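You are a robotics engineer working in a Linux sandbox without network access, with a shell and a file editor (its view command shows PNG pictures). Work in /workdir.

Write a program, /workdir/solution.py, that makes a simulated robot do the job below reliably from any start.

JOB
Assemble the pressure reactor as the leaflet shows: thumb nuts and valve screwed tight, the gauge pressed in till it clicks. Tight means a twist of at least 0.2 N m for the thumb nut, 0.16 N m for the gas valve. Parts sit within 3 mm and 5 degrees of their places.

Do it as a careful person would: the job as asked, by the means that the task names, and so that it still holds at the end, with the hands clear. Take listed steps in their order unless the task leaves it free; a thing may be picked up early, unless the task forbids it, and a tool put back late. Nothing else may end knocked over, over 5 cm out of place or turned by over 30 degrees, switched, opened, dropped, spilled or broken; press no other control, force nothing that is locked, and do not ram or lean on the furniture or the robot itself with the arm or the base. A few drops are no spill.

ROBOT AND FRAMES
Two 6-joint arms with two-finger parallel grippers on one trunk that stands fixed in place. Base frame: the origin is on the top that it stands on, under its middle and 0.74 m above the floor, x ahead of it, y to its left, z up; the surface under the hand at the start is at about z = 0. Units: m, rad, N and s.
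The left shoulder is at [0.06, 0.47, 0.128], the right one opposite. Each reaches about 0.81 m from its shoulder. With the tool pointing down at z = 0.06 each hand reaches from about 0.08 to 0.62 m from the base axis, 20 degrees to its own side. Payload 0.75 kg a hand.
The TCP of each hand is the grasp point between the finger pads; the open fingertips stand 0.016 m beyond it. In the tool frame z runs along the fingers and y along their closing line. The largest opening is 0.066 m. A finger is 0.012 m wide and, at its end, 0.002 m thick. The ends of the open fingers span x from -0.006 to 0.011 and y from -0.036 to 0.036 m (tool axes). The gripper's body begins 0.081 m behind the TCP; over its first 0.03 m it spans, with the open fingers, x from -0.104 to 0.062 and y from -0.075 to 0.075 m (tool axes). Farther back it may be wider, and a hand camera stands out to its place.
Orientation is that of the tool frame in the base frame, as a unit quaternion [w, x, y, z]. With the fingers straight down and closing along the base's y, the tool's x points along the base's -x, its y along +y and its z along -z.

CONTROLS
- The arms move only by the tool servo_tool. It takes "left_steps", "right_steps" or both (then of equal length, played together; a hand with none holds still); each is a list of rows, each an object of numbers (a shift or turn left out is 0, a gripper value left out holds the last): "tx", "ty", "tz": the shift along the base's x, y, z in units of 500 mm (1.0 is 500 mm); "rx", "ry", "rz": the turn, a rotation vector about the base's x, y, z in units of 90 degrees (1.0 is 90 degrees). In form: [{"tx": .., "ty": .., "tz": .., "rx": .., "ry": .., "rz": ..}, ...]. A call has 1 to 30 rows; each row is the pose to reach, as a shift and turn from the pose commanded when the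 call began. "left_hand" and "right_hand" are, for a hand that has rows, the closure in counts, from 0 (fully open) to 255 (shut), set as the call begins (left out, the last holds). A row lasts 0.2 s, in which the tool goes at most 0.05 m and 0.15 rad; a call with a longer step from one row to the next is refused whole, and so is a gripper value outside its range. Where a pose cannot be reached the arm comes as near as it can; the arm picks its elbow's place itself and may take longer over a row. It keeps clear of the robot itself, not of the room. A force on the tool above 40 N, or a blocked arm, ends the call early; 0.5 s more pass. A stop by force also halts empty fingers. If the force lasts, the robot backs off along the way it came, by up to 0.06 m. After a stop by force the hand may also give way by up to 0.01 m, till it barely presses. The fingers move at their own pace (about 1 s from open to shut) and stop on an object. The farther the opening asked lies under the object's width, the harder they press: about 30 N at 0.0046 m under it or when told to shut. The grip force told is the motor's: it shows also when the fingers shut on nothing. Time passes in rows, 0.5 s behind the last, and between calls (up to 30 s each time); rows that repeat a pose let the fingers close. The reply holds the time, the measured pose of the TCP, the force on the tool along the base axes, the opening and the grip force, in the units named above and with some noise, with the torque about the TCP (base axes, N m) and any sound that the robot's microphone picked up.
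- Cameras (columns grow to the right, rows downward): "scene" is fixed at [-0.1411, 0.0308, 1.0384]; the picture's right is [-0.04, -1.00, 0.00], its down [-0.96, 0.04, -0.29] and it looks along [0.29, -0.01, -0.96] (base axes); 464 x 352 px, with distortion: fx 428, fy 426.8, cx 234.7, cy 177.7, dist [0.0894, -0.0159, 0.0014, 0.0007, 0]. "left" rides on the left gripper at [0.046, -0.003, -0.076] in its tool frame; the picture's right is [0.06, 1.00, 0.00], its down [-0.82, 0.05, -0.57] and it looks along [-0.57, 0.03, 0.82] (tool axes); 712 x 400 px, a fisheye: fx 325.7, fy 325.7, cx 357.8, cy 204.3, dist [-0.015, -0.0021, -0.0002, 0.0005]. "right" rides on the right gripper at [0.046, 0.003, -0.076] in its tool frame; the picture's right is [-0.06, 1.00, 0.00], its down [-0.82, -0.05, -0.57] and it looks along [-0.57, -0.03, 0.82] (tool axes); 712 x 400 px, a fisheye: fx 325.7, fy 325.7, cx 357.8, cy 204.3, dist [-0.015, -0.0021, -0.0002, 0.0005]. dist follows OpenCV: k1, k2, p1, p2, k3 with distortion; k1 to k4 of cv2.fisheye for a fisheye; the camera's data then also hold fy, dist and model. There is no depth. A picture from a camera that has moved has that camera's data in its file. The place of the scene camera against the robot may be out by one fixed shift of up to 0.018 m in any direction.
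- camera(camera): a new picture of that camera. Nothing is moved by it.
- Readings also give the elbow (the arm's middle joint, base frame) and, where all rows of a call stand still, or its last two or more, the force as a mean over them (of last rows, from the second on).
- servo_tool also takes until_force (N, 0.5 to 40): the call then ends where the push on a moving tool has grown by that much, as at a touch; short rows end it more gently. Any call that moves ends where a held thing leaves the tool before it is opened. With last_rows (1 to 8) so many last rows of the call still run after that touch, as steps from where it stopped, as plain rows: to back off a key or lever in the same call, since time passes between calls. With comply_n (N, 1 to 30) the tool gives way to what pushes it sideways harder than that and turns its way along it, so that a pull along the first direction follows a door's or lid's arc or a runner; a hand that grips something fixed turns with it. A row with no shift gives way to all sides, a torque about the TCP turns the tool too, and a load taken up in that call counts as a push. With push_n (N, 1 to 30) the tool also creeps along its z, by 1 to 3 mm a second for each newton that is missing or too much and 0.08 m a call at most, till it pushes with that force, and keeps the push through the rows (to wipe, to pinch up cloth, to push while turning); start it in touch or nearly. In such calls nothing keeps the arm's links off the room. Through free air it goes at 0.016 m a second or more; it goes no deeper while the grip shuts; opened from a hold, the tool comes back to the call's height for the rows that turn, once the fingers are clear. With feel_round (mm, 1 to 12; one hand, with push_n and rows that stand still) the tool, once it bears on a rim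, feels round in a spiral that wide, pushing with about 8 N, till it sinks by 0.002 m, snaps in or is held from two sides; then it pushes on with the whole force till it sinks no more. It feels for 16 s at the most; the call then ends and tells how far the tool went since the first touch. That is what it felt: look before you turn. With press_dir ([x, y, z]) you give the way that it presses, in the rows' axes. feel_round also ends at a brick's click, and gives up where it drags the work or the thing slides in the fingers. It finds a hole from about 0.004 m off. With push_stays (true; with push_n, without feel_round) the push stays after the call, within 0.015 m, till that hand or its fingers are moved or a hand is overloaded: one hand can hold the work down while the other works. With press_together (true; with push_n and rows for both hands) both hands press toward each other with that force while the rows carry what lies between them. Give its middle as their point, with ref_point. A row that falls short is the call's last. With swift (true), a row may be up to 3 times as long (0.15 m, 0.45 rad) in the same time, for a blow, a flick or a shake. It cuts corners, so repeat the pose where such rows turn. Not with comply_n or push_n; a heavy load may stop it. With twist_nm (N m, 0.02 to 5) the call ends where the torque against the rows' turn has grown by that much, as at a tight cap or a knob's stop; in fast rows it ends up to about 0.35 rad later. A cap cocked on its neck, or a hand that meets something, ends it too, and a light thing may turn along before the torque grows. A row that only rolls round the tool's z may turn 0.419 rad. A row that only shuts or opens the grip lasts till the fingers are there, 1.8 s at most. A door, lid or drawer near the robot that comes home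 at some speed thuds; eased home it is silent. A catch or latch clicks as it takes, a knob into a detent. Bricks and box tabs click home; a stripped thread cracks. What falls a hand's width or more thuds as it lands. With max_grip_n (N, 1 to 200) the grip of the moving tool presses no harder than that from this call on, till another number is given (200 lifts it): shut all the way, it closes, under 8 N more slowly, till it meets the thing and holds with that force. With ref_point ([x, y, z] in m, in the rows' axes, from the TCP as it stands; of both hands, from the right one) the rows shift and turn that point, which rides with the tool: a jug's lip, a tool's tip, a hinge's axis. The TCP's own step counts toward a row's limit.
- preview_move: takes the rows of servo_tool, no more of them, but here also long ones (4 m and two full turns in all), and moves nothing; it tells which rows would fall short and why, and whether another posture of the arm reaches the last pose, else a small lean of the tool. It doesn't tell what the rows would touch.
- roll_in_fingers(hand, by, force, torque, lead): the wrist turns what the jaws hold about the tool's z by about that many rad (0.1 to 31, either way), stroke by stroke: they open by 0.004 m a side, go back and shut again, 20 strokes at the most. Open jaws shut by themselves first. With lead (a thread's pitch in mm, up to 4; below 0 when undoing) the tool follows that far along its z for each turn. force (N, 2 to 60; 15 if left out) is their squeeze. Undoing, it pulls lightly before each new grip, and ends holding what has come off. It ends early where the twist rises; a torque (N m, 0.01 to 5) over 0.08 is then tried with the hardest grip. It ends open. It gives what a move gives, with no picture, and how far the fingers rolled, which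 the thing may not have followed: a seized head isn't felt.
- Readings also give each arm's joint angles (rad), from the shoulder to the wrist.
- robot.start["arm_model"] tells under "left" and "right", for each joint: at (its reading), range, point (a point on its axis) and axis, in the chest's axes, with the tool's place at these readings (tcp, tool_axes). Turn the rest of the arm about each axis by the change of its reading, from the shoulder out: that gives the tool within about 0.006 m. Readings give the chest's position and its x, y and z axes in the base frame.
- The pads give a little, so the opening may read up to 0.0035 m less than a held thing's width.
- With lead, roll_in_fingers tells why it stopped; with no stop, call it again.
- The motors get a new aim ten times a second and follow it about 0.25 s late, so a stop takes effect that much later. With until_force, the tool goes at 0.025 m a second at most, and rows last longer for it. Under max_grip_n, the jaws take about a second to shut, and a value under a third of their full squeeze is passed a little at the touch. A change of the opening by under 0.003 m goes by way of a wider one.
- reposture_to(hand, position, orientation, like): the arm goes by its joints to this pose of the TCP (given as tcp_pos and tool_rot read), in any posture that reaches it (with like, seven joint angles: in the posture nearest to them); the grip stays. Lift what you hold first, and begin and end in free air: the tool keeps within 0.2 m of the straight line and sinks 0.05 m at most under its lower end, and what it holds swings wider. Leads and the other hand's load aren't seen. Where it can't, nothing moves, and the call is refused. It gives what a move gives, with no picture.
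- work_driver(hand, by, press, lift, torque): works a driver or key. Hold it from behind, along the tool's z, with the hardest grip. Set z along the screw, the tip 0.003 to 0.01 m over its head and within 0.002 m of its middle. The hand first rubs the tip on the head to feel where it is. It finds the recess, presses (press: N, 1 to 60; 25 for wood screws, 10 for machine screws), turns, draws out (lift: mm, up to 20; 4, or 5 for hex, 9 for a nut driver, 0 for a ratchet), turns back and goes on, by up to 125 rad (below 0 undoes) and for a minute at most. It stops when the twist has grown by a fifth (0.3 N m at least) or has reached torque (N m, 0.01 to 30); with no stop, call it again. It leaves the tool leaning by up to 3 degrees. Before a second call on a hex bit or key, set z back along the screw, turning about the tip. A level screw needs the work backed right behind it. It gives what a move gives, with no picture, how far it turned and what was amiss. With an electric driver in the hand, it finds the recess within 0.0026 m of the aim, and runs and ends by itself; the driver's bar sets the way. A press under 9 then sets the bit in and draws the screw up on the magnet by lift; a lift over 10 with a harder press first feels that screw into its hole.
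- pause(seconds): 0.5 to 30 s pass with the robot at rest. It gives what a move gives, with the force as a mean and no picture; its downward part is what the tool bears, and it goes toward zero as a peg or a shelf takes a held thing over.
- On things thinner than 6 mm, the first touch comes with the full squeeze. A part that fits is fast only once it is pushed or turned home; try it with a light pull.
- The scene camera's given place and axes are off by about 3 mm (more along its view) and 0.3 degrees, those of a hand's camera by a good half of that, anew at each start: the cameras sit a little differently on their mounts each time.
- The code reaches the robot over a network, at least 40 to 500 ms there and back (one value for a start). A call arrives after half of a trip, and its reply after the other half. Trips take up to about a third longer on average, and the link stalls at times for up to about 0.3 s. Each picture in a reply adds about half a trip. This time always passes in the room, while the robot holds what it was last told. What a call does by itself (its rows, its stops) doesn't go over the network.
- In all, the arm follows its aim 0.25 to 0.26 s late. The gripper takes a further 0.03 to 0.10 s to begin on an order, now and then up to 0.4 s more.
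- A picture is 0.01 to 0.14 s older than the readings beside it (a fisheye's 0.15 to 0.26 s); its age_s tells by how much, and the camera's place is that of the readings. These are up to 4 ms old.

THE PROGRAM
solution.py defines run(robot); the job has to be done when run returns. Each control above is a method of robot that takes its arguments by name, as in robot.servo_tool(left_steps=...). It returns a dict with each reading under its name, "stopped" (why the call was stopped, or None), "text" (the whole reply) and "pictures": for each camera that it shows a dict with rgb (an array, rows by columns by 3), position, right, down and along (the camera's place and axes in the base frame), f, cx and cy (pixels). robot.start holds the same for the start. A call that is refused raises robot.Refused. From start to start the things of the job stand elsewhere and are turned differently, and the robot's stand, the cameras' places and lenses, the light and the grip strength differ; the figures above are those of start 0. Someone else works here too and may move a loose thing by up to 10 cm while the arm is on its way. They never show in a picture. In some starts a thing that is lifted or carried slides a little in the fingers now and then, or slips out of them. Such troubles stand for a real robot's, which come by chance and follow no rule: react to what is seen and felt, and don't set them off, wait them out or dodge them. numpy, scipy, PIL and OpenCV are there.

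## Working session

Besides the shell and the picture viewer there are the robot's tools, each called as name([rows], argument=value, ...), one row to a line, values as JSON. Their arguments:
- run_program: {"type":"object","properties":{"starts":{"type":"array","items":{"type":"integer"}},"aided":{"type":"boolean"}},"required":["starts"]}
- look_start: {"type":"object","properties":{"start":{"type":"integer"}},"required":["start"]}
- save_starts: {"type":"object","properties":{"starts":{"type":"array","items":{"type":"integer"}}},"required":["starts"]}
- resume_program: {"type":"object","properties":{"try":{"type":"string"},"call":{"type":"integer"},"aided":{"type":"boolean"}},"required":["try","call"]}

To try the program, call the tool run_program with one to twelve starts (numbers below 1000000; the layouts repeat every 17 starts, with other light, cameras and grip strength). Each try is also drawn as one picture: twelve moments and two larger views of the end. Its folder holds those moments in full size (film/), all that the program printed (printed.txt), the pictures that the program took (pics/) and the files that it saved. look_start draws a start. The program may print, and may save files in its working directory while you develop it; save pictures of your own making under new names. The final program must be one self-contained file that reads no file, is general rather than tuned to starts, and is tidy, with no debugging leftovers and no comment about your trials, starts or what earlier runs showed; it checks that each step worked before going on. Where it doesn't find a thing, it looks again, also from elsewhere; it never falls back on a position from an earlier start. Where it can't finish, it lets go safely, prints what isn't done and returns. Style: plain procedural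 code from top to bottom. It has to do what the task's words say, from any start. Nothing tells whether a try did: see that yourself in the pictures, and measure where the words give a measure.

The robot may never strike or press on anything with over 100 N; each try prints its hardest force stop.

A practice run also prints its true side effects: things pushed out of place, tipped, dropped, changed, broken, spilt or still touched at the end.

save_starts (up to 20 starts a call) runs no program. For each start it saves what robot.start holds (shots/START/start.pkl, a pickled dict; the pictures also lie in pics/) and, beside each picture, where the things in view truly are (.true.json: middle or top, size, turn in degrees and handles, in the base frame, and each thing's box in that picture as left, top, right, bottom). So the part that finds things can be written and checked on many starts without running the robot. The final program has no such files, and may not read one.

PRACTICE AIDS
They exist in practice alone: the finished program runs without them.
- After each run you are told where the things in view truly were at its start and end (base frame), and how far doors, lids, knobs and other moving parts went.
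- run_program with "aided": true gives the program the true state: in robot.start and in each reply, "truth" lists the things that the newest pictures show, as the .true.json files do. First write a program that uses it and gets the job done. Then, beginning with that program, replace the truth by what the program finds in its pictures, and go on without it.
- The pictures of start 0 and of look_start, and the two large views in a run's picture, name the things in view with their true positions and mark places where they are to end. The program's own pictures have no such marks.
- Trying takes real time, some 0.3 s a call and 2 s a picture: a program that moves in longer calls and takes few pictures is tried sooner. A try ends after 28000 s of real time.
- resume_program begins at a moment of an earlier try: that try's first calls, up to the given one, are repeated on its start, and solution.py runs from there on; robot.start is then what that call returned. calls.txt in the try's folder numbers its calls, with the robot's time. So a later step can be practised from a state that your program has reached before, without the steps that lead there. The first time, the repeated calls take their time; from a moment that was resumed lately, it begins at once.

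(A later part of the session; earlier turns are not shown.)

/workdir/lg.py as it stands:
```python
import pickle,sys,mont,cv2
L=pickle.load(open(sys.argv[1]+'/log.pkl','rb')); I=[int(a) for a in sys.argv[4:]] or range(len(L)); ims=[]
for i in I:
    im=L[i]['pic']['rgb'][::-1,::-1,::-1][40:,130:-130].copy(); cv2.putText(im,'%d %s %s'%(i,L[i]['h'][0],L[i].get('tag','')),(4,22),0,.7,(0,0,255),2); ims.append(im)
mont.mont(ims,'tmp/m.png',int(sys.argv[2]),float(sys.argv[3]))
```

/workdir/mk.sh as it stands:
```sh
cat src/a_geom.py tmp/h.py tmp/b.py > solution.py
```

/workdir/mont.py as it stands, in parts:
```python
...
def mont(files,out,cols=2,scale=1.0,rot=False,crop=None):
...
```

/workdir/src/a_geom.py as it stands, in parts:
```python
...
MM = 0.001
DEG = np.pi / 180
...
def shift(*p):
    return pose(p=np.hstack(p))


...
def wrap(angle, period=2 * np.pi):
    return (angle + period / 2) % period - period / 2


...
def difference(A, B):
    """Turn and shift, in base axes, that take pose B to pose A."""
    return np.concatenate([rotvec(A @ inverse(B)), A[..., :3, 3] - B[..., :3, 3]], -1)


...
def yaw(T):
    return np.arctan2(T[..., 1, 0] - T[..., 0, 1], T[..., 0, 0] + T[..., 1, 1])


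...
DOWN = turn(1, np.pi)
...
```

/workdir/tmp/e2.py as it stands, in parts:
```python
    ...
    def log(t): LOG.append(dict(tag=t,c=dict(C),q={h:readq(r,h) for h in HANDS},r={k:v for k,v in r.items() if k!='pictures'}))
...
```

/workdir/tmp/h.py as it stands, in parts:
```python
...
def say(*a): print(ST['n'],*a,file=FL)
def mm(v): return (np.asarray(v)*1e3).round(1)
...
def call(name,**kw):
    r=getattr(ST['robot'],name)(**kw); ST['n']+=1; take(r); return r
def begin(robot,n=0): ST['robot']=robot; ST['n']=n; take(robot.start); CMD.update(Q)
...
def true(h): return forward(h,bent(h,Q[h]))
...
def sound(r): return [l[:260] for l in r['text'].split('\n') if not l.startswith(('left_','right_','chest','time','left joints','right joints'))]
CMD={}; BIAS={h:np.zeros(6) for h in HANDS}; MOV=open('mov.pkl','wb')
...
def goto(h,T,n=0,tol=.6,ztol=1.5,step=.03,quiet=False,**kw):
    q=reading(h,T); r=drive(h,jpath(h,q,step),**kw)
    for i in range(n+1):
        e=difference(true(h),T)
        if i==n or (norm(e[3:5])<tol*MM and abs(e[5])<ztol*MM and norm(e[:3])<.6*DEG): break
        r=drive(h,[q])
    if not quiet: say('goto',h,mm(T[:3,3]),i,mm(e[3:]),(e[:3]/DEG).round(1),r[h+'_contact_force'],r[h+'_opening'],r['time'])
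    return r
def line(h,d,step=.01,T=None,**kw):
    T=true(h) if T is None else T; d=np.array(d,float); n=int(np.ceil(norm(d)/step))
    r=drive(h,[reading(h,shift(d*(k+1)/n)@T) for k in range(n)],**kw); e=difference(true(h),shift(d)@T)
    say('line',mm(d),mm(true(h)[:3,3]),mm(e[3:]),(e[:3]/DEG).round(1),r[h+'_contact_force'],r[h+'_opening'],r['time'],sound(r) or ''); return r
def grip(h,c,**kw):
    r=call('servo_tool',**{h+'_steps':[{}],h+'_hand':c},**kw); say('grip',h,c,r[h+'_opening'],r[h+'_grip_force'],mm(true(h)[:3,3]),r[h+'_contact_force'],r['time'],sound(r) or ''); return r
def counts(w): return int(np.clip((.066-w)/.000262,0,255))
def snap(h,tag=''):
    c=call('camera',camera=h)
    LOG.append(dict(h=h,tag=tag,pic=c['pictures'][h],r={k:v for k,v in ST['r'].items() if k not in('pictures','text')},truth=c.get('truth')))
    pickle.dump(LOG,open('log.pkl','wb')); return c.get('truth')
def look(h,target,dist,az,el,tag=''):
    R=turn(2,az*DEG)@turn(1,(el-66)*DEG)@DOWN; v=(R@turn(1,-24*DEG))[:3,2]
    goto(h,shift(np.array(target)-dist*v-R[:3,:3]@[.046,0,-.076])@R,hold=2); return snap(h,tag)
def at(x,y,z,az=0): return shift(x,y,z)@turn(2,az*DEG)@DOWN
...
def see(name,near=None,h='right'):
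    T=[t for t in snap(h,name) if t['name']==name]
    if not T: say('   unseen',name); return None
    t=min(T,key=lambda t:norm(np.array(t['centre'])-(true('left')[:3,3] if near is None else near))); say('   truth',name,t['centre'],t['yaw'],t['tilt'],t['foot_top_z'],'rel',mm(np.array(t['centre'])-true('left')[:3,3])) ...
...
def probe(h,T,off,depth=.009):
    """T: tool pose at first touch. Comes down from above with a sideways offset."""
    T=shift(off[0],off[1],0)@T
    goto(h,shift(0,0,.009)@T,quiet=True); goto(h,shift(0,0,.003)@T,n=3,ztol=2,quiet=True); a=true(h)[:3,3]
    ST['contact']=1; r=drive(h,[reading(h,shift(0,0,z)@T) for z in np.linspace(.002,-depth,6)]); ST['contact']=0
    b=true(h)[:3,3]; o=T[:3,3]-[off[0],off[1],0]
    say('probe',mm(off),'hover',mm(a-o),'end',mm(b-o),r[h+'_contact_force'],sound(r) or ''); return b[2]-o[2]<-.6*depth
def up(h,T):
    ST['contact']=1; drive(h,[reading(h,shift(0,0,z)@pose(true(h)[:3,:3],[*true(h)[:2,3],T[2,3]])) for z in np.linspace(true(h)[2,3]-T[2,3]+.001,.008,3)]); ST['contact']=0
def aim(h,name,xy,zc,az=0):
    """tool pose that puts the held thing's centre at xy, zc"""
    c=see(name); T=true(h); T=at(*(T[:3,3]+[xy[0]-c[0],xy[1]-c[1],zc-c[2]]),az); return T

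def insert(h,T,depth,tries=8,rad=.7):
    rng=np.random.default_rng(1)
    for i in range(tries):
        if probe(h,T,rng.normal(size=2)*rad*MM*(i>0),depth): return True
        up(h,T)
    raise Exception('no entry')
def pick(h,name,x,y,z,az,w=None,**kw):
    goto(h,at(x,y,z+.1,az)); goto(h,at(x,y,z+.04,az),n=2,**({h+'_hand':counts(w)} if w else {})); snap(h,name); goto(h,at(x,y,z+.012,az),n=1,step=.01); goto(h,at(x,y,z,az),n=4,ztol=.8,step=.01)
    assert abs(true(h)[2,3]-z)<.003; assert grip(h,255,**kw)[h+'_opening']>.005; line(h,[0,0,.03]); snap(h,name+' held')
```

resume_program(try="014_start4", call=175, aided=true)

```text
start 4: the program crashed; ended at 355 s after 141 calls; force stops 0; side effects: pr lid is still touched; picture: runs/015_start4/film.png
truly, at the start (base frame, m): white liner middle [0.379, 0.097, 0.046], turned -11.0 degrees; liner lid middle [0.057, 0.295, 0.008], turned 80.0 degrees; red gasket middle [0.165, 0.272, 0.029], turned -84.0 degrees; reactor head middle [0.275, 0.284, 0.041], turned -84.0 degrees; thumb nut middle [0.187, -0.017, 0.016], turned -78.0 degrees; thumb nut middle [0.1, -0.01, 0.016], turned 83.0 degrees; thumb nut middle [0.344, -0.221, 0.016], turned -156.0 degrees; thumb nut middle [0.2, -0.084, 0.028], turned -131.0 degrees; gas valve middle [0.36, 0.028, 0.03], turned -113.0 degrees; pressure gauge middle [0.159, 0.083, 0.038], turned -10.0 degrees; parts board middle [0.265, -0.11, 0.012], turned -90.0 degrees; parts board middle [0.23, 0.279, 0.016], turned -84.0 degrees; leaflet middle [0.522, 0.004, 0.133], turned -90.0 degrees; yellow sample tube middle [0.257, -0.415, 0.101], turned -90.0 degrees; green sample tube middle [0.309, -0.415, 0.101], turned -90.0 degrees; red sample tube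 middle [0.361, -0.415, 0.101], turned -90.0 degrees
truly, at the end (base frame, m): white liner middle [0.285, 0.09, 0.078], turned -2.0 degrees; liner lid middle [0.285, 0.09, 0.136], turned -9.0 degrees; red gasket middle [0.165, 0.272, 0.029], turned -84.0 degrees; reactor head middle [0.275, 0.284, 0.041], turned -84.0 degrees; thumb nut middle [0.187, -0.017, 0.016], turned -78.0 degrees; thumb nut middle [0.1, -0.01, 0.016], turned 83.0 degrees; thumb nut middle [0.344, -0.221, 0.016], turned -156.0 degrees; thumb nut middle [0.2, -0.084, 0.028], turned -131.0 degrees; gas valve middle [0.36, 0.028, 0.03], turned -113.0 degrees; pressure gauge middle [0.159, 0.083, 0.038], turned -10.0 degrees; parts board middle [0.265, -0.11, 0.012], turned -90.0 degrees; leaflet middle [0.522, 0.004, 0.133], turned -90.0 degrees; parts board middle [0.23, 0.279, 0.016], turned -84.0 degrees; tube holder middle [0.335, -0.415, 0.026], turned -90.0 degrees
Traceback (most recent call last):
  File "solution.py", line 261, in run
    insert(h,T,.008); see('liner lid'); grip(h,counts(.052)); see('liner lid'); line(h,[0,0,.05]); snap(h,'lid on'); grip(h,0)
    ~~~~~~^^^^^^^^^^
  File "solution.py", line 243, in insert
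    raise Exception('no entry')
Exception: no entry
```

```bash
cd /workdir; cut -c1-520 runs/015_start4/log.txt; python3 lg.py runs/015_start4 5 .8
```

```text
176 0 every row is in reach {'stopped': None, 'every row is in reach': '', 'truth': [{'name': 'white liner', 'centre': [0.285, 0.09, 0.078], 'size': [0.044, 0.044, 0.091], 'yaw': -1.0, 'tilt': 0, 'foot_top_z': [0.032, 0.123]}, {'name': 'liner lid', 'centre': [0.057, 0.295, 0.008], 'size': [0.044, 0.044, 0.015], 'yaw': 80.0, 'tilt': 0, 'foot_top_z': [0.0, 0.015]}, {'name': 'red gasket', 'centre': [0.165, 0.272, 0.029], 'size': [0.058, 0.057, 0.006], 'yaw': -84.0, 'tilt': 0, 'foot_top_z': [0.026, 0.032]}, {'name': 'r
177 30 left hand would fall short: row 1 (row 1: the arm would meet the robot's body; short by 0.018 m and 0.227 rad; no clear posture reaches the last pose from here; it does with the tool turned by [0.052, 0.262, 0.0] rad about the base axes) {'stopped': None, 'left hand would fall short': "row 1 (row 1: the arm would meet the robot's body; short by 0.018 m and 0.227 rad; no clear posture reaches the last pose from here; it does with the tool turned by [0.052, 0.262, 0.0] rad about the base axes)", 'truth': [{'na
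178 60 left hand would fall short: row 1 (row 1: the arm would meet the robot's body; short by 0.024 m and 0.646 rad; another posture of the arm reaches the last pose) {'stopped': None, 'left hand would fall short': "row 1 (row 1: the arm would meet the robot's body; short by 0.024 m and 0.646 rad; another posture of the arm reaches the last pose)", 'truth': [{'name': 'white liner', 'centre': [0.285, 0.09, 0.078], 'size': [0.044, 0.044, 0.091], 'yaw': -1.0, 'tilt': 0, 'foot_top_z': [0.032, 0.123]}, {'name': 'liner 
179 90 left hand would fall short: row 1 (row 1: joint 6 at its end (1 is at the shoulder); short by 0.003 m and 0.122 rad; another posture of the arm reaches the last pose) {'stopped': None, 'left hand would fall short': 'row 1 (row 1: joint 6 at its end (1 is at the shoulder); short by 0.003 m and 0.122 rad; another posture of the arm reaches the last pose)', 'truth': [{'name': 'white liner', 'centre': [0.285, 0.09, 0.078], 'size': [0.044, 0.044, 0.091], 'yaw': -1.0, 'tilt': 0, 'foot_top_z': [0.032, 0.123]}, {'na
180 120 left hand would fall short: row 1 (row 1: joint 6 at its end (1 is at the shoulder); short by 0.012 m and 0.646 rad; another posture of the arm reaches the last pose) {'stopped': None, 'left hand would fall short': 'row 1 (row 1: joint 6 at its end (1 is at the shoulder); short by 0.012 m and 0.646 rad; another posture of the arm reaches the last pose)', 'truth': [{'name': 'white liner', 'centre': [0.285, 0.09, 0.078], 'size': [0.044, 0.044, 0.091], 'yaw': -1.0, 'tilt': 0, 'foot_top_z': [0.032, 0.123]}, {'n
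181 -60 every row is in reach {'stopped': None, 'every row is in reach': '', 'truth': [{'name': 'white liner', 'centre': [0.285, 0.09, 0.078], 'size': [0.044, 0.044, 0.091], 'yaw': -1.0, 'tilt': 0, 'foot_top_z': [0.032, 0.123]}, {'name': 'liner lid', 'centre': [0.057, 0.295, 0.008], 'size': [0.044, 0.044, 0.015], 'yaw': 80.0, 'tilt': 0, 'foot_top_z': [0.0, 0.015]}, {'name': 'red gasket', 'centre': [0.165, 0.272, 0.029], 'size': [0.058, 0.057, 0.006], 'yaw': -84.0, 'tilt': 0, 'foot_top_z': [0.026, 0.032]}, {'name': 
182 -90 every row is in reach {'stopped': None, 'every row is in reach': '', 'truth': [{'name': 'white liner', 'centre': [0.285, 0.09, 0.078], 'size': [0.044, 0.044, 0.091], 'yaw': -1.0, 'tilt': 0, 'foot_top_z': [0.032, 0.123]}, {'name': 'liner lid', 'centre': [0.057, 0.295, 0.008], 'size': [0.044, 0.044, 0.015], 'yaw': 80.0, 'tilt': 0, 'foot_top_z': [0.0, 0.015]}, {'name': 'red gasket', 'centre': [0.165, 0.272, 0.029], 'size': [0.058, 0.057, 0.006], 'yaw': -84.0, 'tilt': 0, 'foot_top_z': [0.026, 0.032]}, {'name': 
183 goto left [ 57. 295.  35.] 0 [ 0.9 -3.   4.5] [-0.2  0.2 -0.4] [-0.5, -0.4, 1.9] 0.066 187.7
186 goto left [ 57. 295. 125.] 0 [-1.4  0.6 -5.6] [ 1.3 -0.4  0.6] [-0.1, -1.7, -2.4] 0.066 199.5
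188 TEXT ['left hand out of reach, approached as far as the arm can: row 1 (row 1: joint 6 at its end (1 is at the shoulder); short by 0.004 m and 0.017 rad)'] ['stopped', 'text', 'time', 'truth', 'pictures']
189 BIAS [-2.02688012  0.08724727  0.8492131   1.04819008 -0.47297723 -2.85176396]
189 goto left [ 57. 295.  65.] 2 [-1.7 -0.8  1. ] [-0.7 -0.5  0.1] [0.9, 0.0, 1.2] 0.066 202.5
191 TEXT ['left hand out of reach, approached as far as the arm can: row 3 (row 3: joint 6 at its end (1 is at the shoulder); short by 0.007 m and 0.017 rad)'] ['stopped', 'text', 'time', 'truth', 'pictures']
191 BIAS [-0.54141803  2.15111885  0.88325846  0.06017813 -3.14583117 -0.58367153]
192 goto left [ 57. 295.  37.] 1 [-2.   0.5 -2.1] [ 0.5 -0.1  0.5] [0.5, -1.1, 2.0] 0.066 205.0
194 TEXT ['left hand out of reach, approached as far as the arm can: row 1 (row 1: joint 6 at its end (1 is at the shoulder); short by 0.004 m and 0.017 rad)'] ['stopped', 'text', 'time', 'truth', 'pictures']
196 BIAS [-1.9440143  -1.12740262  0.20697008  0.54273985 -0.18239539 -3.12982876]
197 TEXT ['left hand out of reach, approached as far as the arm can: row 1 (row 1: joint 6 at its end (1 is at the shoulder); short by 0.004 m and 0.017 rad)'] ['stopped', 'text', 'time', 'truth', 'pictures']
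197 goto left [ 57. 295.  25.] 4 [-1.3  0.3 -0.8] [ 0.1 -0.4  0.1] [0.6, 2.1, 0.5] 0.066 209.9
198 grip left 255 0.0423 23.0 [ 55.9 294.8  24.4] [0.8, 2.0, -1.0] 211.7 
199 line [ 0.  0. 30.] [ 55.5 295.2  49.5] [-0.4  0.4 -4.9] [ 1.3 -0.1  0.2] [1.0, -0.5, -3.5] 0.0423 213.1 
201 line [  0.   0. 140.] [ 56.1 298.  186.8] [ 0.5  2.8 -2.7] [-0.2 -0.1 -0.1] [0.4, 0.1, -2.9] 0.0423 217.1 
204 goto left [285.  90. 200.] 0 [-1.2  1.3  4.9] [-0.8  0.8 -0.6] [-3.5, 3.8, -3.1] 0.0423 228.9
205    truth liner lid [0.274, 0.091, 0.193] -10.0 2 [0.185, 0.202] rel [ -9.8  -0.3 -11.9]
208 goto left [285.  90. 165.] 2 [-0.7  0.5  0.9] [ 0.1  0.1 -0.3] [-0.2, 0.5, -2.7] 0.0423 232.1
209    truth liner lid [0.273, 0.09, 0.155] -10.0 1 [0.146, 0.163] rel [-11.3  -0.5 -10.9]
213 goto left [296.3  90.5 149.4] 3 [-0.5  0.2  0.7] [-0.2  0.   0.1] [-0.3, -0.6, 0.9] 0.0423 236.3
214    truth liner lid [0.285, 0.091, 0.139] -10.0 1 [0.131, 0.147] rel [-10.8   0.4 -11.2]
218 probe [0. 0.] hover [ 0.5 -0.1  3.9] end [ 0.7 -0.3 -4.4] [0.1, 1.0, 5.6] 
225 probe [0. 0.] hover [-0.2 -0.7  3.7] end [ 0.4 -0.1 -4.5] [0.1, 0.3, 8.5] 
232 probe [1. 0.] hover [1.1 0.7 3.6] end [-0.2 -0.7 -4.2] [1.6, 0.7, 5.8] 
239 probe [-1.  0.] hover [-0.8 -0.6  4.7] end [-0.4 -0.7 -2.3] [1.9, 2.9, 14.1] 
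244 probe [0. 1.] hover [-0.3  0.8  3.1] end [-0.3  0.9 -2.4] [0.8, -1.8, 16.6] 
251 probe [ 0. -1.] hover [-0.9  0.2  2.7] end [ 0.8 -0.8 -2.3] [0.4, 3.0, 17.5] 
258 probe [2. 0.] hover [0.8 0.2 1. ] end [ 1.   0.1 -2.4] [-0.9, -0.6, 16.1] 
265 probe [-2.  0.] hover [-3.7  0.1  3.6] end [-0.4 -0.6  0.5] [0.9, 0.4, 18.3] 
269 probe [0. 2.] hover [-0.3  1.8  1.2] end [ 2.3  1.1 -0.3] [0.8, -0.8, 8.0] 
274 probe [ 0. -2.] hover [-0.5 -2.2  3.6] end [ 1.  -0.9 -2.5] [-0.9, 1.9, 9.4] 
276    truth liner lid [0.285, 0.089, 0.136] -9.0 1 [0.128, 0.144] rel [-10.8   0.2 -13.7]
276 [0.29575339 0.08963738 0.14169932]
282 probe [0. 0.] hover [-0.3 -1.2  3.9] end [ 0.1  0.1 -2.7] [-0.2, -0.3, 13.7] 
287 probe [ 0.2 -0.9] hover [-0.1 -1.3  1.9] end [ 1.2 -0.5 -3.1] [-0.4, 1.0, 15.9] 
291 probe [0.6 0.3] hover [1.  0.5 2.6] end [ 1.  -0.5 -3.3] [-0.7, 0.1, 15.0] 
297 probe [-0.4  0.4] hover [-0.7  0.8  3.8] end [-0.  -0.6 -3.3] [1.5, 0.9, 16.6] 
301 probe [0.3 0.2] hover [0.1 0.1 2.9] end [ 1.  -0.1 -3.4] [-0.7, 0.5, 14.1] 
305 probe [0.  0.4] hover [0.2 0.2 3.7] end [-0.   0.4 -3.6] [0.8, -0.9, 16.4] 
310 probe [-0.5 -0.1] hover [-0.5  0.5  4. ] end [ 0.6 -0.9 -3.6] [-0.4, 1.7, 16.2] 
315 probe [-0.3  0.4] hover [-0.6  0.6  1.5] end [ 0.7 -0.2 -3.6] [0.2, -1.1, 16.2] 
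```

```bash
cd /workdir; python3 - <<'E'
import pickle,mont,cv2
L=pickle.load(open('runs/015_start4/log.pkl','rb')); ims=[]
for i in [0,1,4,5,6]:
    im=L[i]['pic']['rgb'][::-1,::-1,::-1]; im=im[130:330,230:480].copy(); im=cv2.resize(im,None,fx=2.4,fy=2.4,interpolation=cv2.INTER_CUBIC); cv2.putText(im,'%d %s'%(i,L[i]['tag']),(4,22),0,.7,(0,0,255),2); ims.append(im)
im=cv2.imread('runs/015_start4/film.png'); ims.append(cv2.resize(im[620:860,820:1120][::-1,::-1],None,fx=2,fy=2))
mont.mont(ims,'tmp/m.png',3,1)
E
```

```text
(no output)
```

View /workdir/tmp/m.png

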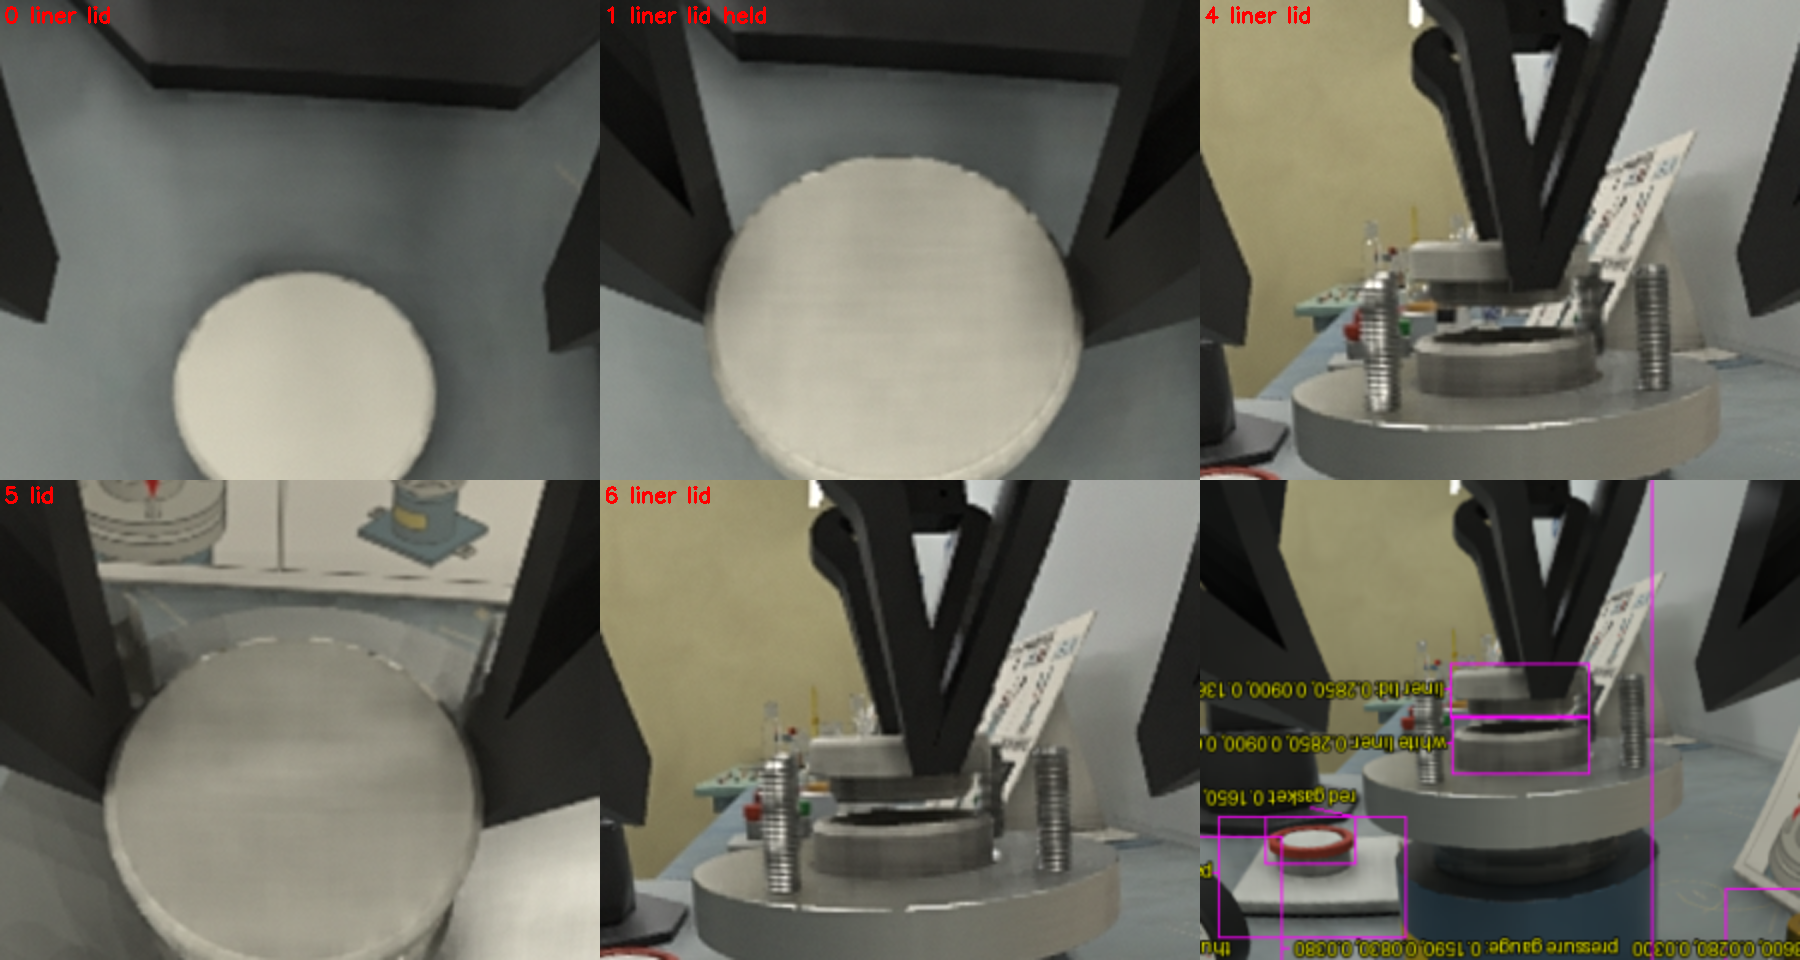

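```bash
cd /workdir; cat > tmp/b.py <<'E'
OFFS=[(0,0),(0,0),(1,0),(-1,0),(0,1),(0,-1),(2,0),(-2,0),(0,2),(0,-2)]
def run(robot):
    begin(robot,218); h='left'
    see('liner lid'); grip(h,counts(.052)); see('liner lid'); line(h,[0,0,.05]); snap(h,'lid on'); grip(h,0)
    goto(h,at(.2,.25,.2)); pick(h,'red gasket',.1665,.2725,.041,0)
    line(h,[0,0,.13]); goto(h,at(.285,.09,.2)); see('red gasket'); goto(h,at(.285,.09,.17),n=2)
    T=aim(h,'red gasket',C,.132+.003); goto(h,shift(0,0,.008)@T,n=3); T=aim(h,'red gasket',C,.132+.003); snap(h,'gasket');  say(T[:3,3])
    for o in OFFS[1:2]+OFFS[6:]:
        probe(h,T,np.array(o)*MM,.006); up(h,T)
    insert(h,T,.008); see('red gasket'); ST['contact']=1; line(h,[0,0,-.012],step=.004); ST['contact']=0;  see('red gasket'); grip(h,0); see('red gasket'); line(h,[0,0,.05]); snap(h,'gasket on')
    goto(h,at(.27,.25,.2)); pick(h,'reactor head',.276,.2845,.047,6)
    line(h,[0,0,.13]); goto(h,at(.285,.09,.21)); see('reactor head'); goto(h,at(.285,.09,.185),n=2)
    see('reactor head'); az=wrap(-ST['t']['yaw'],90)+yaw(true(h)@DOWN)/DEG; say('az',az)
    T=aim(h,'reactor head',C,.140+.021,az); goto(h,shift(0,0,.008)@T,n=3); T=aim(h,'reactor head',C,.140+.021,az); snap(h,'head');  say(T[:3,3])
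    for o in OFFS:
        probe(h,T,np.array(o)*MM,.006); up(h,T)
    see('reactor head')
E
sh mk.sh
```

```text
(no output)
```

resume_program(try="015_start4", call=218, aided=true)

```text
start 4: the program ran to its end; ended at 408 s after 153 calls; force stops 0; side effects: pr head is still touched; picture: runs/016_start4/film.png
truly, at the start (base frame, m): white liner middle [0.379, 0.097, 0.046], turned -11.0 degrees; liner lid middle [0.057, 0.295, 0.008], turned 80.0 degrees; red gasket middle [0.165, 0.272, 0.029], turned -84.0 degrees; reactor head middle [0.275, 0.284, 0.041], turned -84.0 degrees; thumb nut middle [0.187, -0.017, 0.016], turned -78.0 degrees; thumb nut middle [0.1, -0.01, 0.016], turned 83.0 degrees; thumb nut middle [0.344, -0.221, 0.016], turned -156.0 degrees; thumb nut middle [0.2, -0.084, 0.028], turned -131.0 degrees; gas valve middle [0.36, 0.028, 0.03], turned -113.0 degrees; pressure gauge middle [0.159, 0.083, 0.038], turned -10.0 degrees; parts board middle [0.265, -0.11, 0.012], turned -90.0 degrees; parts board middle [0.23, 0.279, 0.016], turned -84.0 degrees; leaflet middle [0.522, 0.004, 0.133], turned -90.0 degrees; yellow sample tube middle [0.257, -0.415, 0.101], turned -90.0 degrees; green sample tube middle [0.309, -0.415, 0.101], turned -90.0 degrees; red sample tube middle [0.361, -0.415, 0.101], turned -90.0 degrees
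truly, at the end (base frame, m): white liner middle [0.285, 0.09, 0.078], turned -1.0 degrees; liner lid middle [0.285, 0.09, 0.125], turned -10.0 degrees; red gasket middle [0.285, 0.09, 0.115], turned -84.0 degrees; reactor head middle [0.283, 0.09, 0.162], turned -91.0 degrees; thumb nut middle [0.187, -0.017, 0.016], turned -78.0 degrees; thumb nut middle [0.1, -0.01, 0.016], turned 83.0 degrees; thumb nut middle [0.344, -0.221, 0.016], turned -156.0 degrees; thumb nut middle [0.2, -0.084, 0.028], turned -131.0 degrees; gas valve middle [0.36, 0.028, 0.03], turned -113.0 degrees; pressure gauge middle [0.159, 0.083, 0.038], turned -10.0 degrees; parts board middle [0.265, -0.11, 0.012], turned -90.0 degrees; leaflet middle [0.522, 0.004, 0.133], turned -90.0 degrees; parts board middle [0.229, 0.284, 0.016], turned -86.0 degrees; tube holder middle [0.335, -0.415, 0.026], turned -90.0 degrees
```

```bash
cd /workdir; cut -c1-190 runs/016_start4/log.txt; python3 lg.py runs/016_start4 6 .68
```

```text
219    truth liner lid [0.286, 0.089, 0.125] -9.0 0 [0.117, 0.132] rel [ -9.8   0.  -13.3]
220 grip left 53 0.0523 0.1 [296.4  88.2 135.3] [-0.2, -0.8, 1.4] 241.2 
221    truth liner lid [0.285, 0.089, 0.125] -9.0 0 [0.117, 0.132] rel [-11.4   0.8 -10.3]
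222 line [ 0.  0. 50.] [295.9  89.  172.9] [ -0.4   0.8 -12.4] [1.  0.6 0.1] [-0.2, 0.7, -2.7] 0.0523 243.2 
224 grip left 0 0.066 0.1 [296.1  89.1 175. ] [-0.9, 0.8, -2.8] 244.6 
225 goto left [200. 250. 200.] 0 [ 0.3 -1.8  3.4] [-0.4 -0.4 -0.1] [2.4, -2.7, 0.9] 0.066 246.8
226 goto left [166.5 272.5 141. ] 0 [-0.1  0.9 -1.5] [0.3 0.2 0.3] [1.4, -2.7, 0.7] 0.066 248.1
229 goto left [166.5 272.5  81. ] 2 [-0.2 -0.4 -0.9] [-0.1 -0.2 -0.1] [-0.7, 1.5, -0.9] 0.066 251.2
232 goto left [166.5 272.5  53. ] 1 [ 0.5 -0.1  0.1] [ 0.1 -0.  -0. ] [0.6, -2.3, 0.2] 0.066 253.8
234 goto left [166.5 272.5  41. ] 1 [ 0.1  0.1 -0.2] [0.2 0.1 0.1] [1.1, -2.5, 0.3] 0.066 255.8
235 grip left 255 0.0564 23.5 [166.4 272.7  40.3] [1.1, -5.4, 3.2] 257.6 
236 line [ 0.  0. 30.] [164.5 276.7  66.2] [-1.9  4.  -4.1] [0.9 0.4 0.1] [1.1, 0.9, -3.3] 0.0564 258.9 
238 line [  0.   0. 130.] [164.7 278.2 195.4] [ 0.2  1.6 -0.8] [-0.1 -0.1 -0. ] [0.1, 0.0, -2.9] 0.0564 262.5 
239 goto left [285.  90. 200.] 0 [-1.2  2.4  1.9] [-0.2 -0.1 -0. ] [-2.4, 3.7, -2.4] 0.0564 264.9
240    truth red gasket [0.284, 0.091, 0.195] -85.0 0 [0.192, 0.198] rel [ 0.2 -1.4 -6.9]
243 goto left [285.  90. 170.] 2 [-0.8  1.7 -0.2] [0.2 0.1 0. ] [0.8, -1.4, -0.8] 0.0564 268.3
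244    truth red gasket [0.284, 0.092, 0.164] -85.0 0 [0.16, 0.167] rel [-0.2  0.3 -5.8]
245 goto left [285.2  89.7 148.8] 0 [ 0.3  0.1 -0.8] [-0.3  0.  -0. ] [1.1, -1.5, 1.2] 0.0564 269.5
246    truth red gasket [0.285, 0.09, 0.14] -85.0 0 [0.137, 0.144] rel [-0.5  0.2 -8. ]
247 [0.28549107 0.08982561 0.14298629]
251 probe [0. 0.] hover [ 0.4 -0.3  2.9] end [-0.2 -1.7 -3.6] [1.4, -0.3, 6.7] 
255 probe [2. 0.] hover [ 2.  -0.5  2.6] end [ 4.5 -0.5 -3.2] [-0.1, -0.6, 5.5] 
260 probe [-2.  0.] hover [-2.5  0.2  1.7] end [-1.8  0.3 -4.8] [0.5, -1.3, 2.0] 
264 probe [0. 2.] hover [-0.3  1.9  4.9] end [ 1.6  0.8 -4.2] [0.4, -3.0, 7.4] 
268 probe [ 0. -2.] hover [ 0.  -2.5  4.7] end [ 0.8 -1.7 -5.4] [1.1, -0.5, 14.8] 
273 probe [0. 0.] hover [-0.2 -0.3  3.7] end [ 0.  -0.7 -5.9] [0.9, 0.3, 7.8] 
274    truth red gasket [0.286, 0.089, 0.132] -84.0 3 [0.126, 0.137] rel [ 0.5 -0.1 -5.1]
275 line [  0.   0. -12.] [285.2  89.3 127.9] [-0.3  0.2  2.8] [-0.1 -0.1 -0.1] [0.7, 1.6, 14.4] 0.0563 303.9 
276    truth red gasket [0.286, 0.089, 0.122] -84.0 10 [0.113, 0.131] rel [ 0.8 -0.3 -5.9]
277 grip left 0 0.064 0.0 [285.5  90.5 127.8] [-1.2, 6.9, 15.5] 305.3 
278    truth red gasket [0.285, 0.09, 0.115] -84.0 0 [0.112, 0.118] rel [ -0.5  -0.5 -12.8]
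279 line [ 0.  0. 50.] [284.2  90.9 176.4] [-1.3  0.4 -1.4] [0.4 0.2 0.3] [0.0, 0.8, -2.3] 0.0657 307.4 
281 goto left [270. 250. 200.] 0 [1.4 1.4 5. ] [-0.8 -0.7 -0.3] [3.2, -2.5, 1.8] 0.0657 309.6
282 goto left [276.  284.5 147. ] 0 [-0.5 -1.5 -0. ] [ 0.   0.3 -0.1] [2.6, -3.1, 1.0] 0.0657 310.9
285 goto left [276.  284.5  87. ] 2 [-0.5 -0.8 -1.4] [-0.1  0.1 -0.2] [2.5, -3.0, -0.2] 0.0657 314.0
288 goto left [276.  284.5  59. ] 1 [-0.8  0.1 -0.9] [0.2 0.  0. ] [-1.6, 1.6, -0.4] 0.0657 316.5
292 goto left [276.  284.5  47. ] 3 [ 0.3 -0.5  0.6] [-0.2 -0.2  0.1] [1.9, -4.5, 3.0] 0.0658 320.4
293 grip left 255 0.0516 23.0 [275.4 284.4  47.4] [2.8, -4.5, 2.8] 322.2 
294 line [ 0.  0. 30.] [271.3 290.7  71.2] [-4.1  6.4 -6.2] [1.3 1.2 0.1] [0.7, 0.5, -10.1] 0.0516 323.6 
296 line [  0.   0. 130.] [271.4 290.6 197.2] [ 0.  -0.1 -3.9] [0.4 0.2 0.2] [0.1, -0.7, -10.0] 0.0511 327.2 
297 goto left [285.  90. 210.] 0 [-2.1  1.3  1.3] [-0.2  0.1 -0.1] [-3.5, 4.5, -9.4] 0.0511 329.3
298    truth reactor head [0.284, 0.091, 0.205] -95.0 0 [0.184, 0.226] rel [ 1.1 -0.3 -6.3]
301 goto left [285.  90. 185.] 2 [-1.3 -0.9 -2.5] [ 0.3  0.1 -0.2] [3.6, -6.0, -5.1] 0.0511 332.3
302    truth reactor head [0.285, 0.089, 0.176] -95.0 1 [0.155, 0.198] rel [ 1.3 -0.1 -6.5]
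302 az 4.8290754263302915
303    truth reactor head [0.285, 0.089, 0.177] -95.0 1 [0.155, 0.198] rel [ 1.3 -0.1 -5.5]
305 goto left [283.7  90.1 174.5] 1 [ 0.1  0.2 -0.9] [ 0.1 -0.1  0.3] [3.3, -5.4, -5.8] 0.0511 334.8
306    truth reactor head [0.285, 0.091, 0.167] -90.0 0 [0.146, 0.189] rel [ 1.3  0.7 -6.6]
307 [0.28373015 0.08926214 0.16755137]
310 probe [0. 0.] hover [-0.3 -0.5  3.8] end [-1.5 -0.3 -2.3] [-1.2, -0.2, 0.4] 
314 BIAS [-0.0115815  -2.50427185 -0.43302269  0.10704353  0.45947843 -0.07225867]
317 probe [0. 0.] hover [-1.4  1.6  7.7] end [-0.4  0.4 -5.8] [2.7, -5.0, -2.6] 
324 probe [1. 0.] hover [ 0.8 -0.1  2.8] end [ 1.6 -0.9  1.8] [0.9, -4.5, 11.7] 
331 probe [-1.  0.] hover [-0.5 -1.6  5.9] end [-0.4  0.2 -4.3] [2.7, -4.9, -4.7] 
338 probe [0. 1.] hover [0.2 0.8 1.7] end [-0.   0.1  0.2] [1.1, -5.7, 0.7] 
345 probe [ 0. -1.] hover [ 0.2 -1.3  2.6] end [-0.3  0.3  0.6] [3.5, -6.5, -2.4] 
352 probe [2. 0.] hover [0.8 0.5 1.5] end [-0.9 -0.4 -4.4] [-1.3, -2.3, -3.9] 
357 probe [-2.  0.] hover [-1.5  0.1  2.2] end [-1.5  0.8 -4.1] [4.4, -9.0, -4.7] 
362 probe [0. 2.] hover [-0.4  2.2  3.6] end [ 2.6  1.4 -3.9] [4.7, -7.0, 5.9] 
367 BIAS [ 0.03943984  2.64172336 -1.74732282  0.08249199  0.87159467  0.17788074]
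369 probe [ 0. -2.] hover [-1.6 -1.  -5.8] end [ -1.1  -0.4 -10.8] [0.8, -2.4, -3.0] 
371    truth reactor head [0.283, 0.09, 0.162] -91.0 5 [0.135, 0.188] rel [ 0.8  0.8 -9.3]
```

```bash
cd /workdir; cat >> tmp/h.py <<'E'
def lower(h,d,f=6,step=.003):
    ST['contact']=1; r=line(h,[0,0,-d],step=step,until_force=f); ST['contact']=0; return r
def roll(h,**kw):
    a=true(h); t=ST['r']['time']; r=call('roll_in_fingers',hand=h,**kw); e=difference(true(h),a); CMD[h]=Q[h]+BIAS[h]
    say('roll',kw,mm(e[3:]),(e[:3]/DEG).round(1),mm(true(h)[:3,3]),r[h+'_contact_force'],r[h+'_wrist_torque'],r[h+'_opening'],round(r['time']-t,1),sound(r)); return r
E
cat > tmp/b.py <<'E'
OFFS=[(0,0),(0,0),(1,0),(-1,0),(0,1),(0,-1),(2,0),(-2,0),(0,2),(0,-2)]
def run(robot):
    begin(robot,317); h='left'
    see('reactor head'); lower(h,.006,15); lower(h,.03,12); see('reactor head'); grip(h,counts(.06)); see('reactor head'); line(h,[0,0,.06]); snap(h,'head on'); grip(h,0)
    goto(h,at(.2,.05,.22)); pick(h,'thumb nut',.188,-.0165,.034,-30,.045)
    line(h,[0,0,.14]); S=C+[-.029,.029,0]; goto(h,at(*S[:2],.21)); see('thumb nut'); goto(h,at(*S[:2],.185),n=2)
    T=aim(h,'thumb nut',S,.140+.0155); goto(h,shift(0,0,.008)@T,n=3); T=aim(h,'thumb nut',S,.140+.0155); snap(h,'nut');  say(T[:3,3])
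    for o in OFFS:
        probe(h,T,np.array(o)*MM,.006); 
        if o in((0,0),(2,0)): see('thumb nut')
        up(h,T)
    see('thumb nut')
E
sh mk.sh
```

```text
(no output)
```

resume_program(try="016_start4", call=317, aided=true)

```text
start 4: the program crashed; ended at 361 s after 13 calls; force stops 0; side effects: none; picture: runs/017_start4/film.png
truly, at the start (base frame, m): white liner middle [0.379, 0.097, 0.046], turned -11.0 degrees; liner lid middle [0.057, 0.295, 0.008], turned 80.0 degrees; red gasket middle [0.165, 0.272, 0.029], turned -84.0 degrees; reactor head middle [0.275, 0.284, 0.041], turned -84.0 degrees; thumb nut middle [0.187, -0.017, 0.016], turned -78.0 degrees; thumb nut middle [0.1, -0.01, 0.016], turned 83.0 degrees; thumb nut middle [0.344, -0.221, 0.016], turned -156.0 degrees; thumb nut middle [0.2, -0.084, 0.028], turned -131.0 degrees; gas valve middle [0.36, 0.028, 0.03], turned -113.0 degrees; pressure gauge middle [0.159, 0.083, 0.038], turned -10.0 degrees; parts board middle [0.265, -0.11, 0.012], turned -90.0 degrees; parts board middle [0.23, 0.279, 0.016], turned -84.0 degrees; leaflet middle [0.522, 0.004, 0.133], turned -90.0 degrees; yellow sample tube middle [0.257, -0.415, 0.101], turned -90.0 degrees; green sample tube middle [0.309, -0.415, 0.101], turned -90.0 degrees; red sample tube middle [0.361, -0.415, 0.101], turned -90.0 degrees
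truly, at the end (base frame, m): red gasket middle [0.284, 0.09, 0.115], turned -78.0 degrees; reactor head middle [0.285, 0.091, 0.139], turned -90.0 degrees; thumb nut middle [0.187, -0.017, 0.016], turned -78.0 degrees; thumb nut middle [0.1, -0.01, 0.016], turned 83.0 degrees; thumb nut middle [0.344, -0.221, 0.016], turned -156.0 degrees; thumb nut middle [0.2, -0.084, 0.028], turned -131.0 degrees; gas valve middle [0.36, 0.028, 0.03], turned -113.0 degrees; pressure gauge middle [0.159, 0.083, 0.038], turned -10.0 degrees; parts board middle [0.265, -0.11, 0.012], turned -90.0 degrees; leaflet middle [0.522, 0.004, 0.133], turned -90.0 degrees; parts board middle [0.229, 0.284, 0.016], turned -86.0 degrees; tube holder middle [0.335, -0.415, 0.026], turned -90.0 degrees
Traceback (most recent call last):
  File "solution.py", line 256, in run
    goto(h,at(.2,.05,.22)); pick(h,'thumb nut',.188,-.0165,.034,-30,.045)
                            ~~~~^^^^^^^^^^^^^^^^^^^^^^^^^^^^^^^^^^^^^^^^^
  File "solution.py", line 245, in pick
    goto(h,at(x,y,z+.1,az)); goto(h,at(x,y,z+.04,az),n=2,**({h+'_hand':counts(w)} if w else {})); snap(h,name); goto(h,at(x,y,z+.012,az),n=1,step=.01); goto(h,at(x,y,z,az),n=4,ztol=.8,step=.01)
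                             ~~~~^^^^^^^^^^^^^^^^^^^^^^^^^^^^^^^^^^^^^^^^^^^^^^^^^^^^^^^^^^^^^^^
  File "solution.py", line 198, in goto
    r=drive(h,[q])
  File "solution.py", line 178, in drive
    r=call('servo_tool',**{h+'_steps':rows},**kw)
  File "solution.py", line 160, in call
    r=getattr(ST['robot'],name)(**kw); ST['n']+=1; take(r); return r
Refused: row 1 steps farther than a row can; nothing moved
```

```bash
cd /workdir; cut -c1-190 runs/017_start4/log.txt | grep -v TEXT; python3 lg.py runs/017_start4 6 .68
```

```text
318    truth reactor head [0.284, 0.092, 0.16] -88.0 1 [0.137, 0.182] rel [ 0.9  0.4 -3.3]
319 line [ 0.  0. -6.] [282.7  89.8 149.4] [-0.3 -1.8 -7.9] [ 0.2  0.2 -0.4] [2.8, -4.8, 0.1] 0.0513 348.8 
320 STOP stopped in row 3 (left hand): the force on the tool changed by as much as was asked; the commanded p
320 line [  0.   0. -30.] [283.9  90.5 142.9] [ 1.2  0.7 23.4] [-0.  -0.2  0.2] [1.8, -2.6, -5.7] 0.0515 350.3 ["stopped in row 3 (left hand): the force on the tool changed by as much as was
321    truth reactor head [0.285, 0.091, 0.139] -90.0 0 [0.118, 0.16] rel [ 1.1  0.5 -3.9]
322 grip left 22 0.0605 0.1 [281.5  93.6 143.7] [-1.8, 2.6, -2.2] 351.9 
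323    truth reactor head [0.285, 0.091, 0.139] -90.0 0 [0.118, 0.16] rel [ 3.5 -2.6 -4.7]
324 line [ 0.  0. 60.] [280.9  94.8 205.3] [-0.7  1.2  1.7] [1.5 0.9 0.1] [-1.5, 0.6, -2.4] 0.0605 354.1 
326 grip left 0 0.0662 0.0 [281.3  94.9 206.3] [-0.8, 1.4, -3.1] 355.4 
327 goto left [200.  50. 220.] 0 [-1.3 -1.4 -2.7] [ 0.3 -0.   0.3] [0.6, 0.3, -1.0] 0.0662 356.9
328 BIAS [ 1.06668264  0.47921856  0.05865697  0.23839144 -2.15528465 -4.12805928]
328 goto left [188.  -16.5 134. ] 0 [13.5 11.8  4. ] [ 0.6 -0.5  6. ] [0.1, 32.4, 6.3] 0.0627 358.9
329 BIAS [ 0.4953829   1.04733116  3.16705689  0.38753497 -1.25450777 -1.98274194]
```

```bash
cd /workdir; cat > tmp/b.py <<'E'
OFFS=[(0,0),(0,0),(1,0),(-1,0),(0,1),(0,-1),(2,0),(-2,0),(0,2),(0,-2)]
def away(): goto('right',shift(0,-.17,.06)@true('right'))
def run(robot):
    begin(robot,326); h='left'; away()
    goto(h,at(.15,.05,.22)); pick(h,'thumb nut',.188,-.0165,.034,-60,.045)
    line(h,[0,0,.16]); S=C+[-.029,.029,0]; goto(h,at(*S[:2],.21)); look('right',C+Z*.16,.19,85,5); see('thumb nut'); goto(h,at(*S[:2],.185),n=2)
    T=aim(h,'thumb nut',S,.140+.0155); goto(h,shift(0,0,.008)@T,n=3); T=aim(h,'thumb nut',S,.140+.0155); snap(h,'nut');  say(T[:3,3])
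    for o in OFFS:
        probe(h,T,np.array(o)*MM,.006); 
        if o in((0,0),(2,0)): see('thumb nut')
        up(h,T)
    see('thumb nut')
E
sh mk.sh
```

```text
(no output)
```

resume_program(try="017_start4", call=326, aided=true)

```text
start 4: the program ran to its end; ended at 465 s after 97 calls; force stops 0; side effects: none; picture: runs/018_start4/film.png
truly, at the start (base frame, m): white liner middle [0.379, 0.097, 0.046], turned -11.0 degrees; liner lid middle [0.057, 0.295, 0.008], turned 80.0 degrees; red gasket middle [0.165, 0.272, 0.029], turned -84.0 degrees; reactor head middle [0.275, 0.284, 0.041], turned -84.0 degrees; thumb nut middle [0.187, -0.017, 0.016], turned -78.0 degrees; thumb nut middle [0.1, -0.01, 0.016], turned 83.0 degrees; thumb nut middle [0.344, -0.221, 0.016], turned -156.0 degrees; thumb nut middle [0.2, -0.084, 0.028], turned -131.0 degrees; gas valve middle [0.36, 0.028, 0.03], turned -113.0 degrees; pressure gauge middle [0.159, 0.083, 0.038], turned -10.0 degrees; parts board middle [0.265, -0.11, 0.012], turned -90.0 degrees; parts board middle [0.23, 0.279, 0.016], turned -84.0 degrees; leaflet middle [0.522, 0.004, 0.133], turned -90.0 degrees; yellow sample tube middle [0.257, -0.415, 0.101], turned -90.0 degrees; green sample tube middle [0.309, -0.415, 0.101], turned -90.0 degrees; red sample tube middle [0.361, -0.415, 0.101], turned -90.0 degrees
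truly, at the end (base frame, m): reactor head middle [0.285, 0.091, 0.139], turned -90.0 degrees; thumb nut middle [0.165, 0.361, 0.012], turned -35.0 degrees; thumb nut middle [0.1, -0.01, 0.016], turned 83.0 degrees; thumb nut middle [0.344, -0.221, 0.016], turned -156.0 degrees; thumb nut middle [0.2, -0.084, 0.028], turned -131.0 degrees; gas valve middle [0.36, 0.028, 0.03], turned -113.0 degrees; pressure gauge middle [0.159, 0.083, 0.038], turned -10.0 degrees; parts board middle [0.265, -0.11, 0.012], turned -90.0 degrees; parts board middle [0.229, 0.284, 0.016], turned -86.0 degrees; leaflet middle [0.522, 0.004, 0.133], turned -90.0 degrees; blue sample tube middle [0.413, -0.415, 0.101], turned -90.0 degrees; tube holder middle [0.335, -0.415, 0.026], turned -90.0 degrees
```

```bash
cd /workdir; cut -c1-190 runs/018_start4/log.txt | grep -v TEXT; python3 lg.py runs/018_start4 5 .8
```

```text
327 goto right [ 273.9 -180.8  208.8] 0 [-2.   0.1  5. ] [0.4 0.1 0.1] [3.4, 2.3, -0.1] 0.066 357.5
328 goto left [150.  50. 220.] 0 [-1.5  2.2  8.8] [-1.3 -0.6 -0.1] [1.4, -5.7, 2.1] 0.066 359.2
329 goto left [188.  -16.5 134. ] 0 [-0.9  1.6 -4.5] [0.3 2.4 0.3] [-1.0, 5.6, -1.2] 0.066 362.1
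332 goto left [188.  -16.5  74. ] 2 [-0.3 -0.   2.3] [-0.3 -0.2 -0.3] [0.0, -0.5, -2.6] 0.0449 365.0
335 goto left [188.  -16.5  46. ] 1 [-0.6  1.1 -0.9] [ 0.5  0.2 -0.1] [-1.8, 6.5, -0.3] 0.0449 367.7
338 goto left [188.  -16.5  34. ] 2 [ 0.3  0.1 -0.5] [-0.2  0.1  0. ] [-1.1, 1.8, 1.2] 0.0449 370.6
339 grip left 255 0.0252 23.1 [187.8 -15.7  31.8] [-1.7, 3.7, 1.3] 371.9 
340 line [ 0.  0. 30.] [188.6 -15.1  60.6] [ 0.8  0.7 -1.2] [0.4 0.1 0. ] [-0.1, -0.7, -4.7] 0.0252 373.2 
342 line [  0.   0. 160.] [190.8 -18.4 218.2] [ 2.3 -3.3 -2.4] [ 0.4 -0.1  1.2] [-2.9, 7.9, -4.3] 0.0252 377.5 
343 goto left [256. 119. 210.] 0 [ 1.3 -0.1 10.3] [-0.8 -2.7 -0.4] [1.8, -4.3, 0.6] 0.0252 380.4
344 goto right [276.2 -10.1 179.9] 0 [ 1.6 -1.7 -0.7] [-0.3  0.1 -0.1] [-2.3, -3.3, 0.3] 0.066 382.9
346    truth thumb nut [0.258, 0.119, 0.204] -19.0 3 [0.188, 0.22] rel [  0.8  -0.6 -15.6]
349 goto left [256. 119. 185.] 2 [ 0.2  0.5 -1.2] [0.2 0.  0. ] [0.7, 0.5, -3.0] 0.0252 386.6
350    truth thumb nut [0.257, 0.119, 0.168] -19.0 1 [0.153, 0.184] rel [  0.8  -0.5 -15.8]
354 goto left [255.2 119.5 179.3] 3 [ 2.  -0.4  0.6] [-0.2 -0.5 -0.1] [2.5, -4.7, 1.0] 0.0252 390.6
355    truth thumb nut [0.257, 0.119, 0.164] -19.0 1 [0.148, 0.18] rel [ -0.2  -0.  -15.9]
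356 [0.25623481 0.11901792 0.17138515]
360 probe [0. 0.] hover [-0.5  0.2  2.5] end [-0.6 -0.2 -5.6] [0.2, -2.2, 11.8] 
361    truth thumb nut [0.256, 0.119, 0.15] -18.0 0 [0.134, 0.165] rel [  0.4   0.2 -15.8]
368 probe [0. 0.] hover [ 1.2 -0.1  4.3] end [-1.2  0.1 -3.2] [-0.8, -1.4, 14.0] 
369    truth thumb nut [0.256, 0.119, 0.15] -18.0 0 [0.134, 0.165] rel [  0.9  -0.1 -18.2]
376 probe [1. 0.] hover [ 0.4 -0.8  3.4] end [ 3.8  0.9 -1.2] [1.1, -1.0, 18.5] 
383 probe [-1.  0.] hover [0.  0.3 4.1] end [-6.8 -4.7 -0.6] [-4.0, 0.0, 19.0] 
390 probe [0. 1.] hover [-0.2  1.4  2.6] end [ 0.5  0.8 -0.4] [0.5, 1.0, 14.1] 
396 probe [ 0. -1.] hover [ 0.1 -1.5  3.4] end [-1.3 -1.8 -0.6] [1.0, -0.6, 15.9] 
403 probe [2. 0.] hover [ 2.8 -0.4  3.9] end [ 3.3  0.3 -2. ] [2.0, 0.5, 12.1] 
404    truth thumb nut [0.265, 0.12, 0.153] -18.0 10 [0.136, 0.171] rel [  5.4   0.7 -16.4]
408 probe [-2.  0.] hover [-2.1  0.   4.3] end [-5.1 -0.3 -4.3] [-4.7, 2.3, 10.3] 
409 STOP stopped in row 3 (left hand): the held thing left the tool; the commanded pose is now the measured o
415 probe [0. 2.] hover [0.5 2.  4. ] end [-0.2  0.2 -5.8] [0.4, 0.4, 1.8] 
421 probe [ 0. -2.] hover [ 0.5 -1.8  1.2] end [-0.9 -1.2 -7.9] [1.1, -1.3, 2.0] 
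423    truth thumb nut [0.2, -0.084, 0.028] -131.0 0 [0.012, 0.043] rel [ -55.1 -202.8 -150.2]
```

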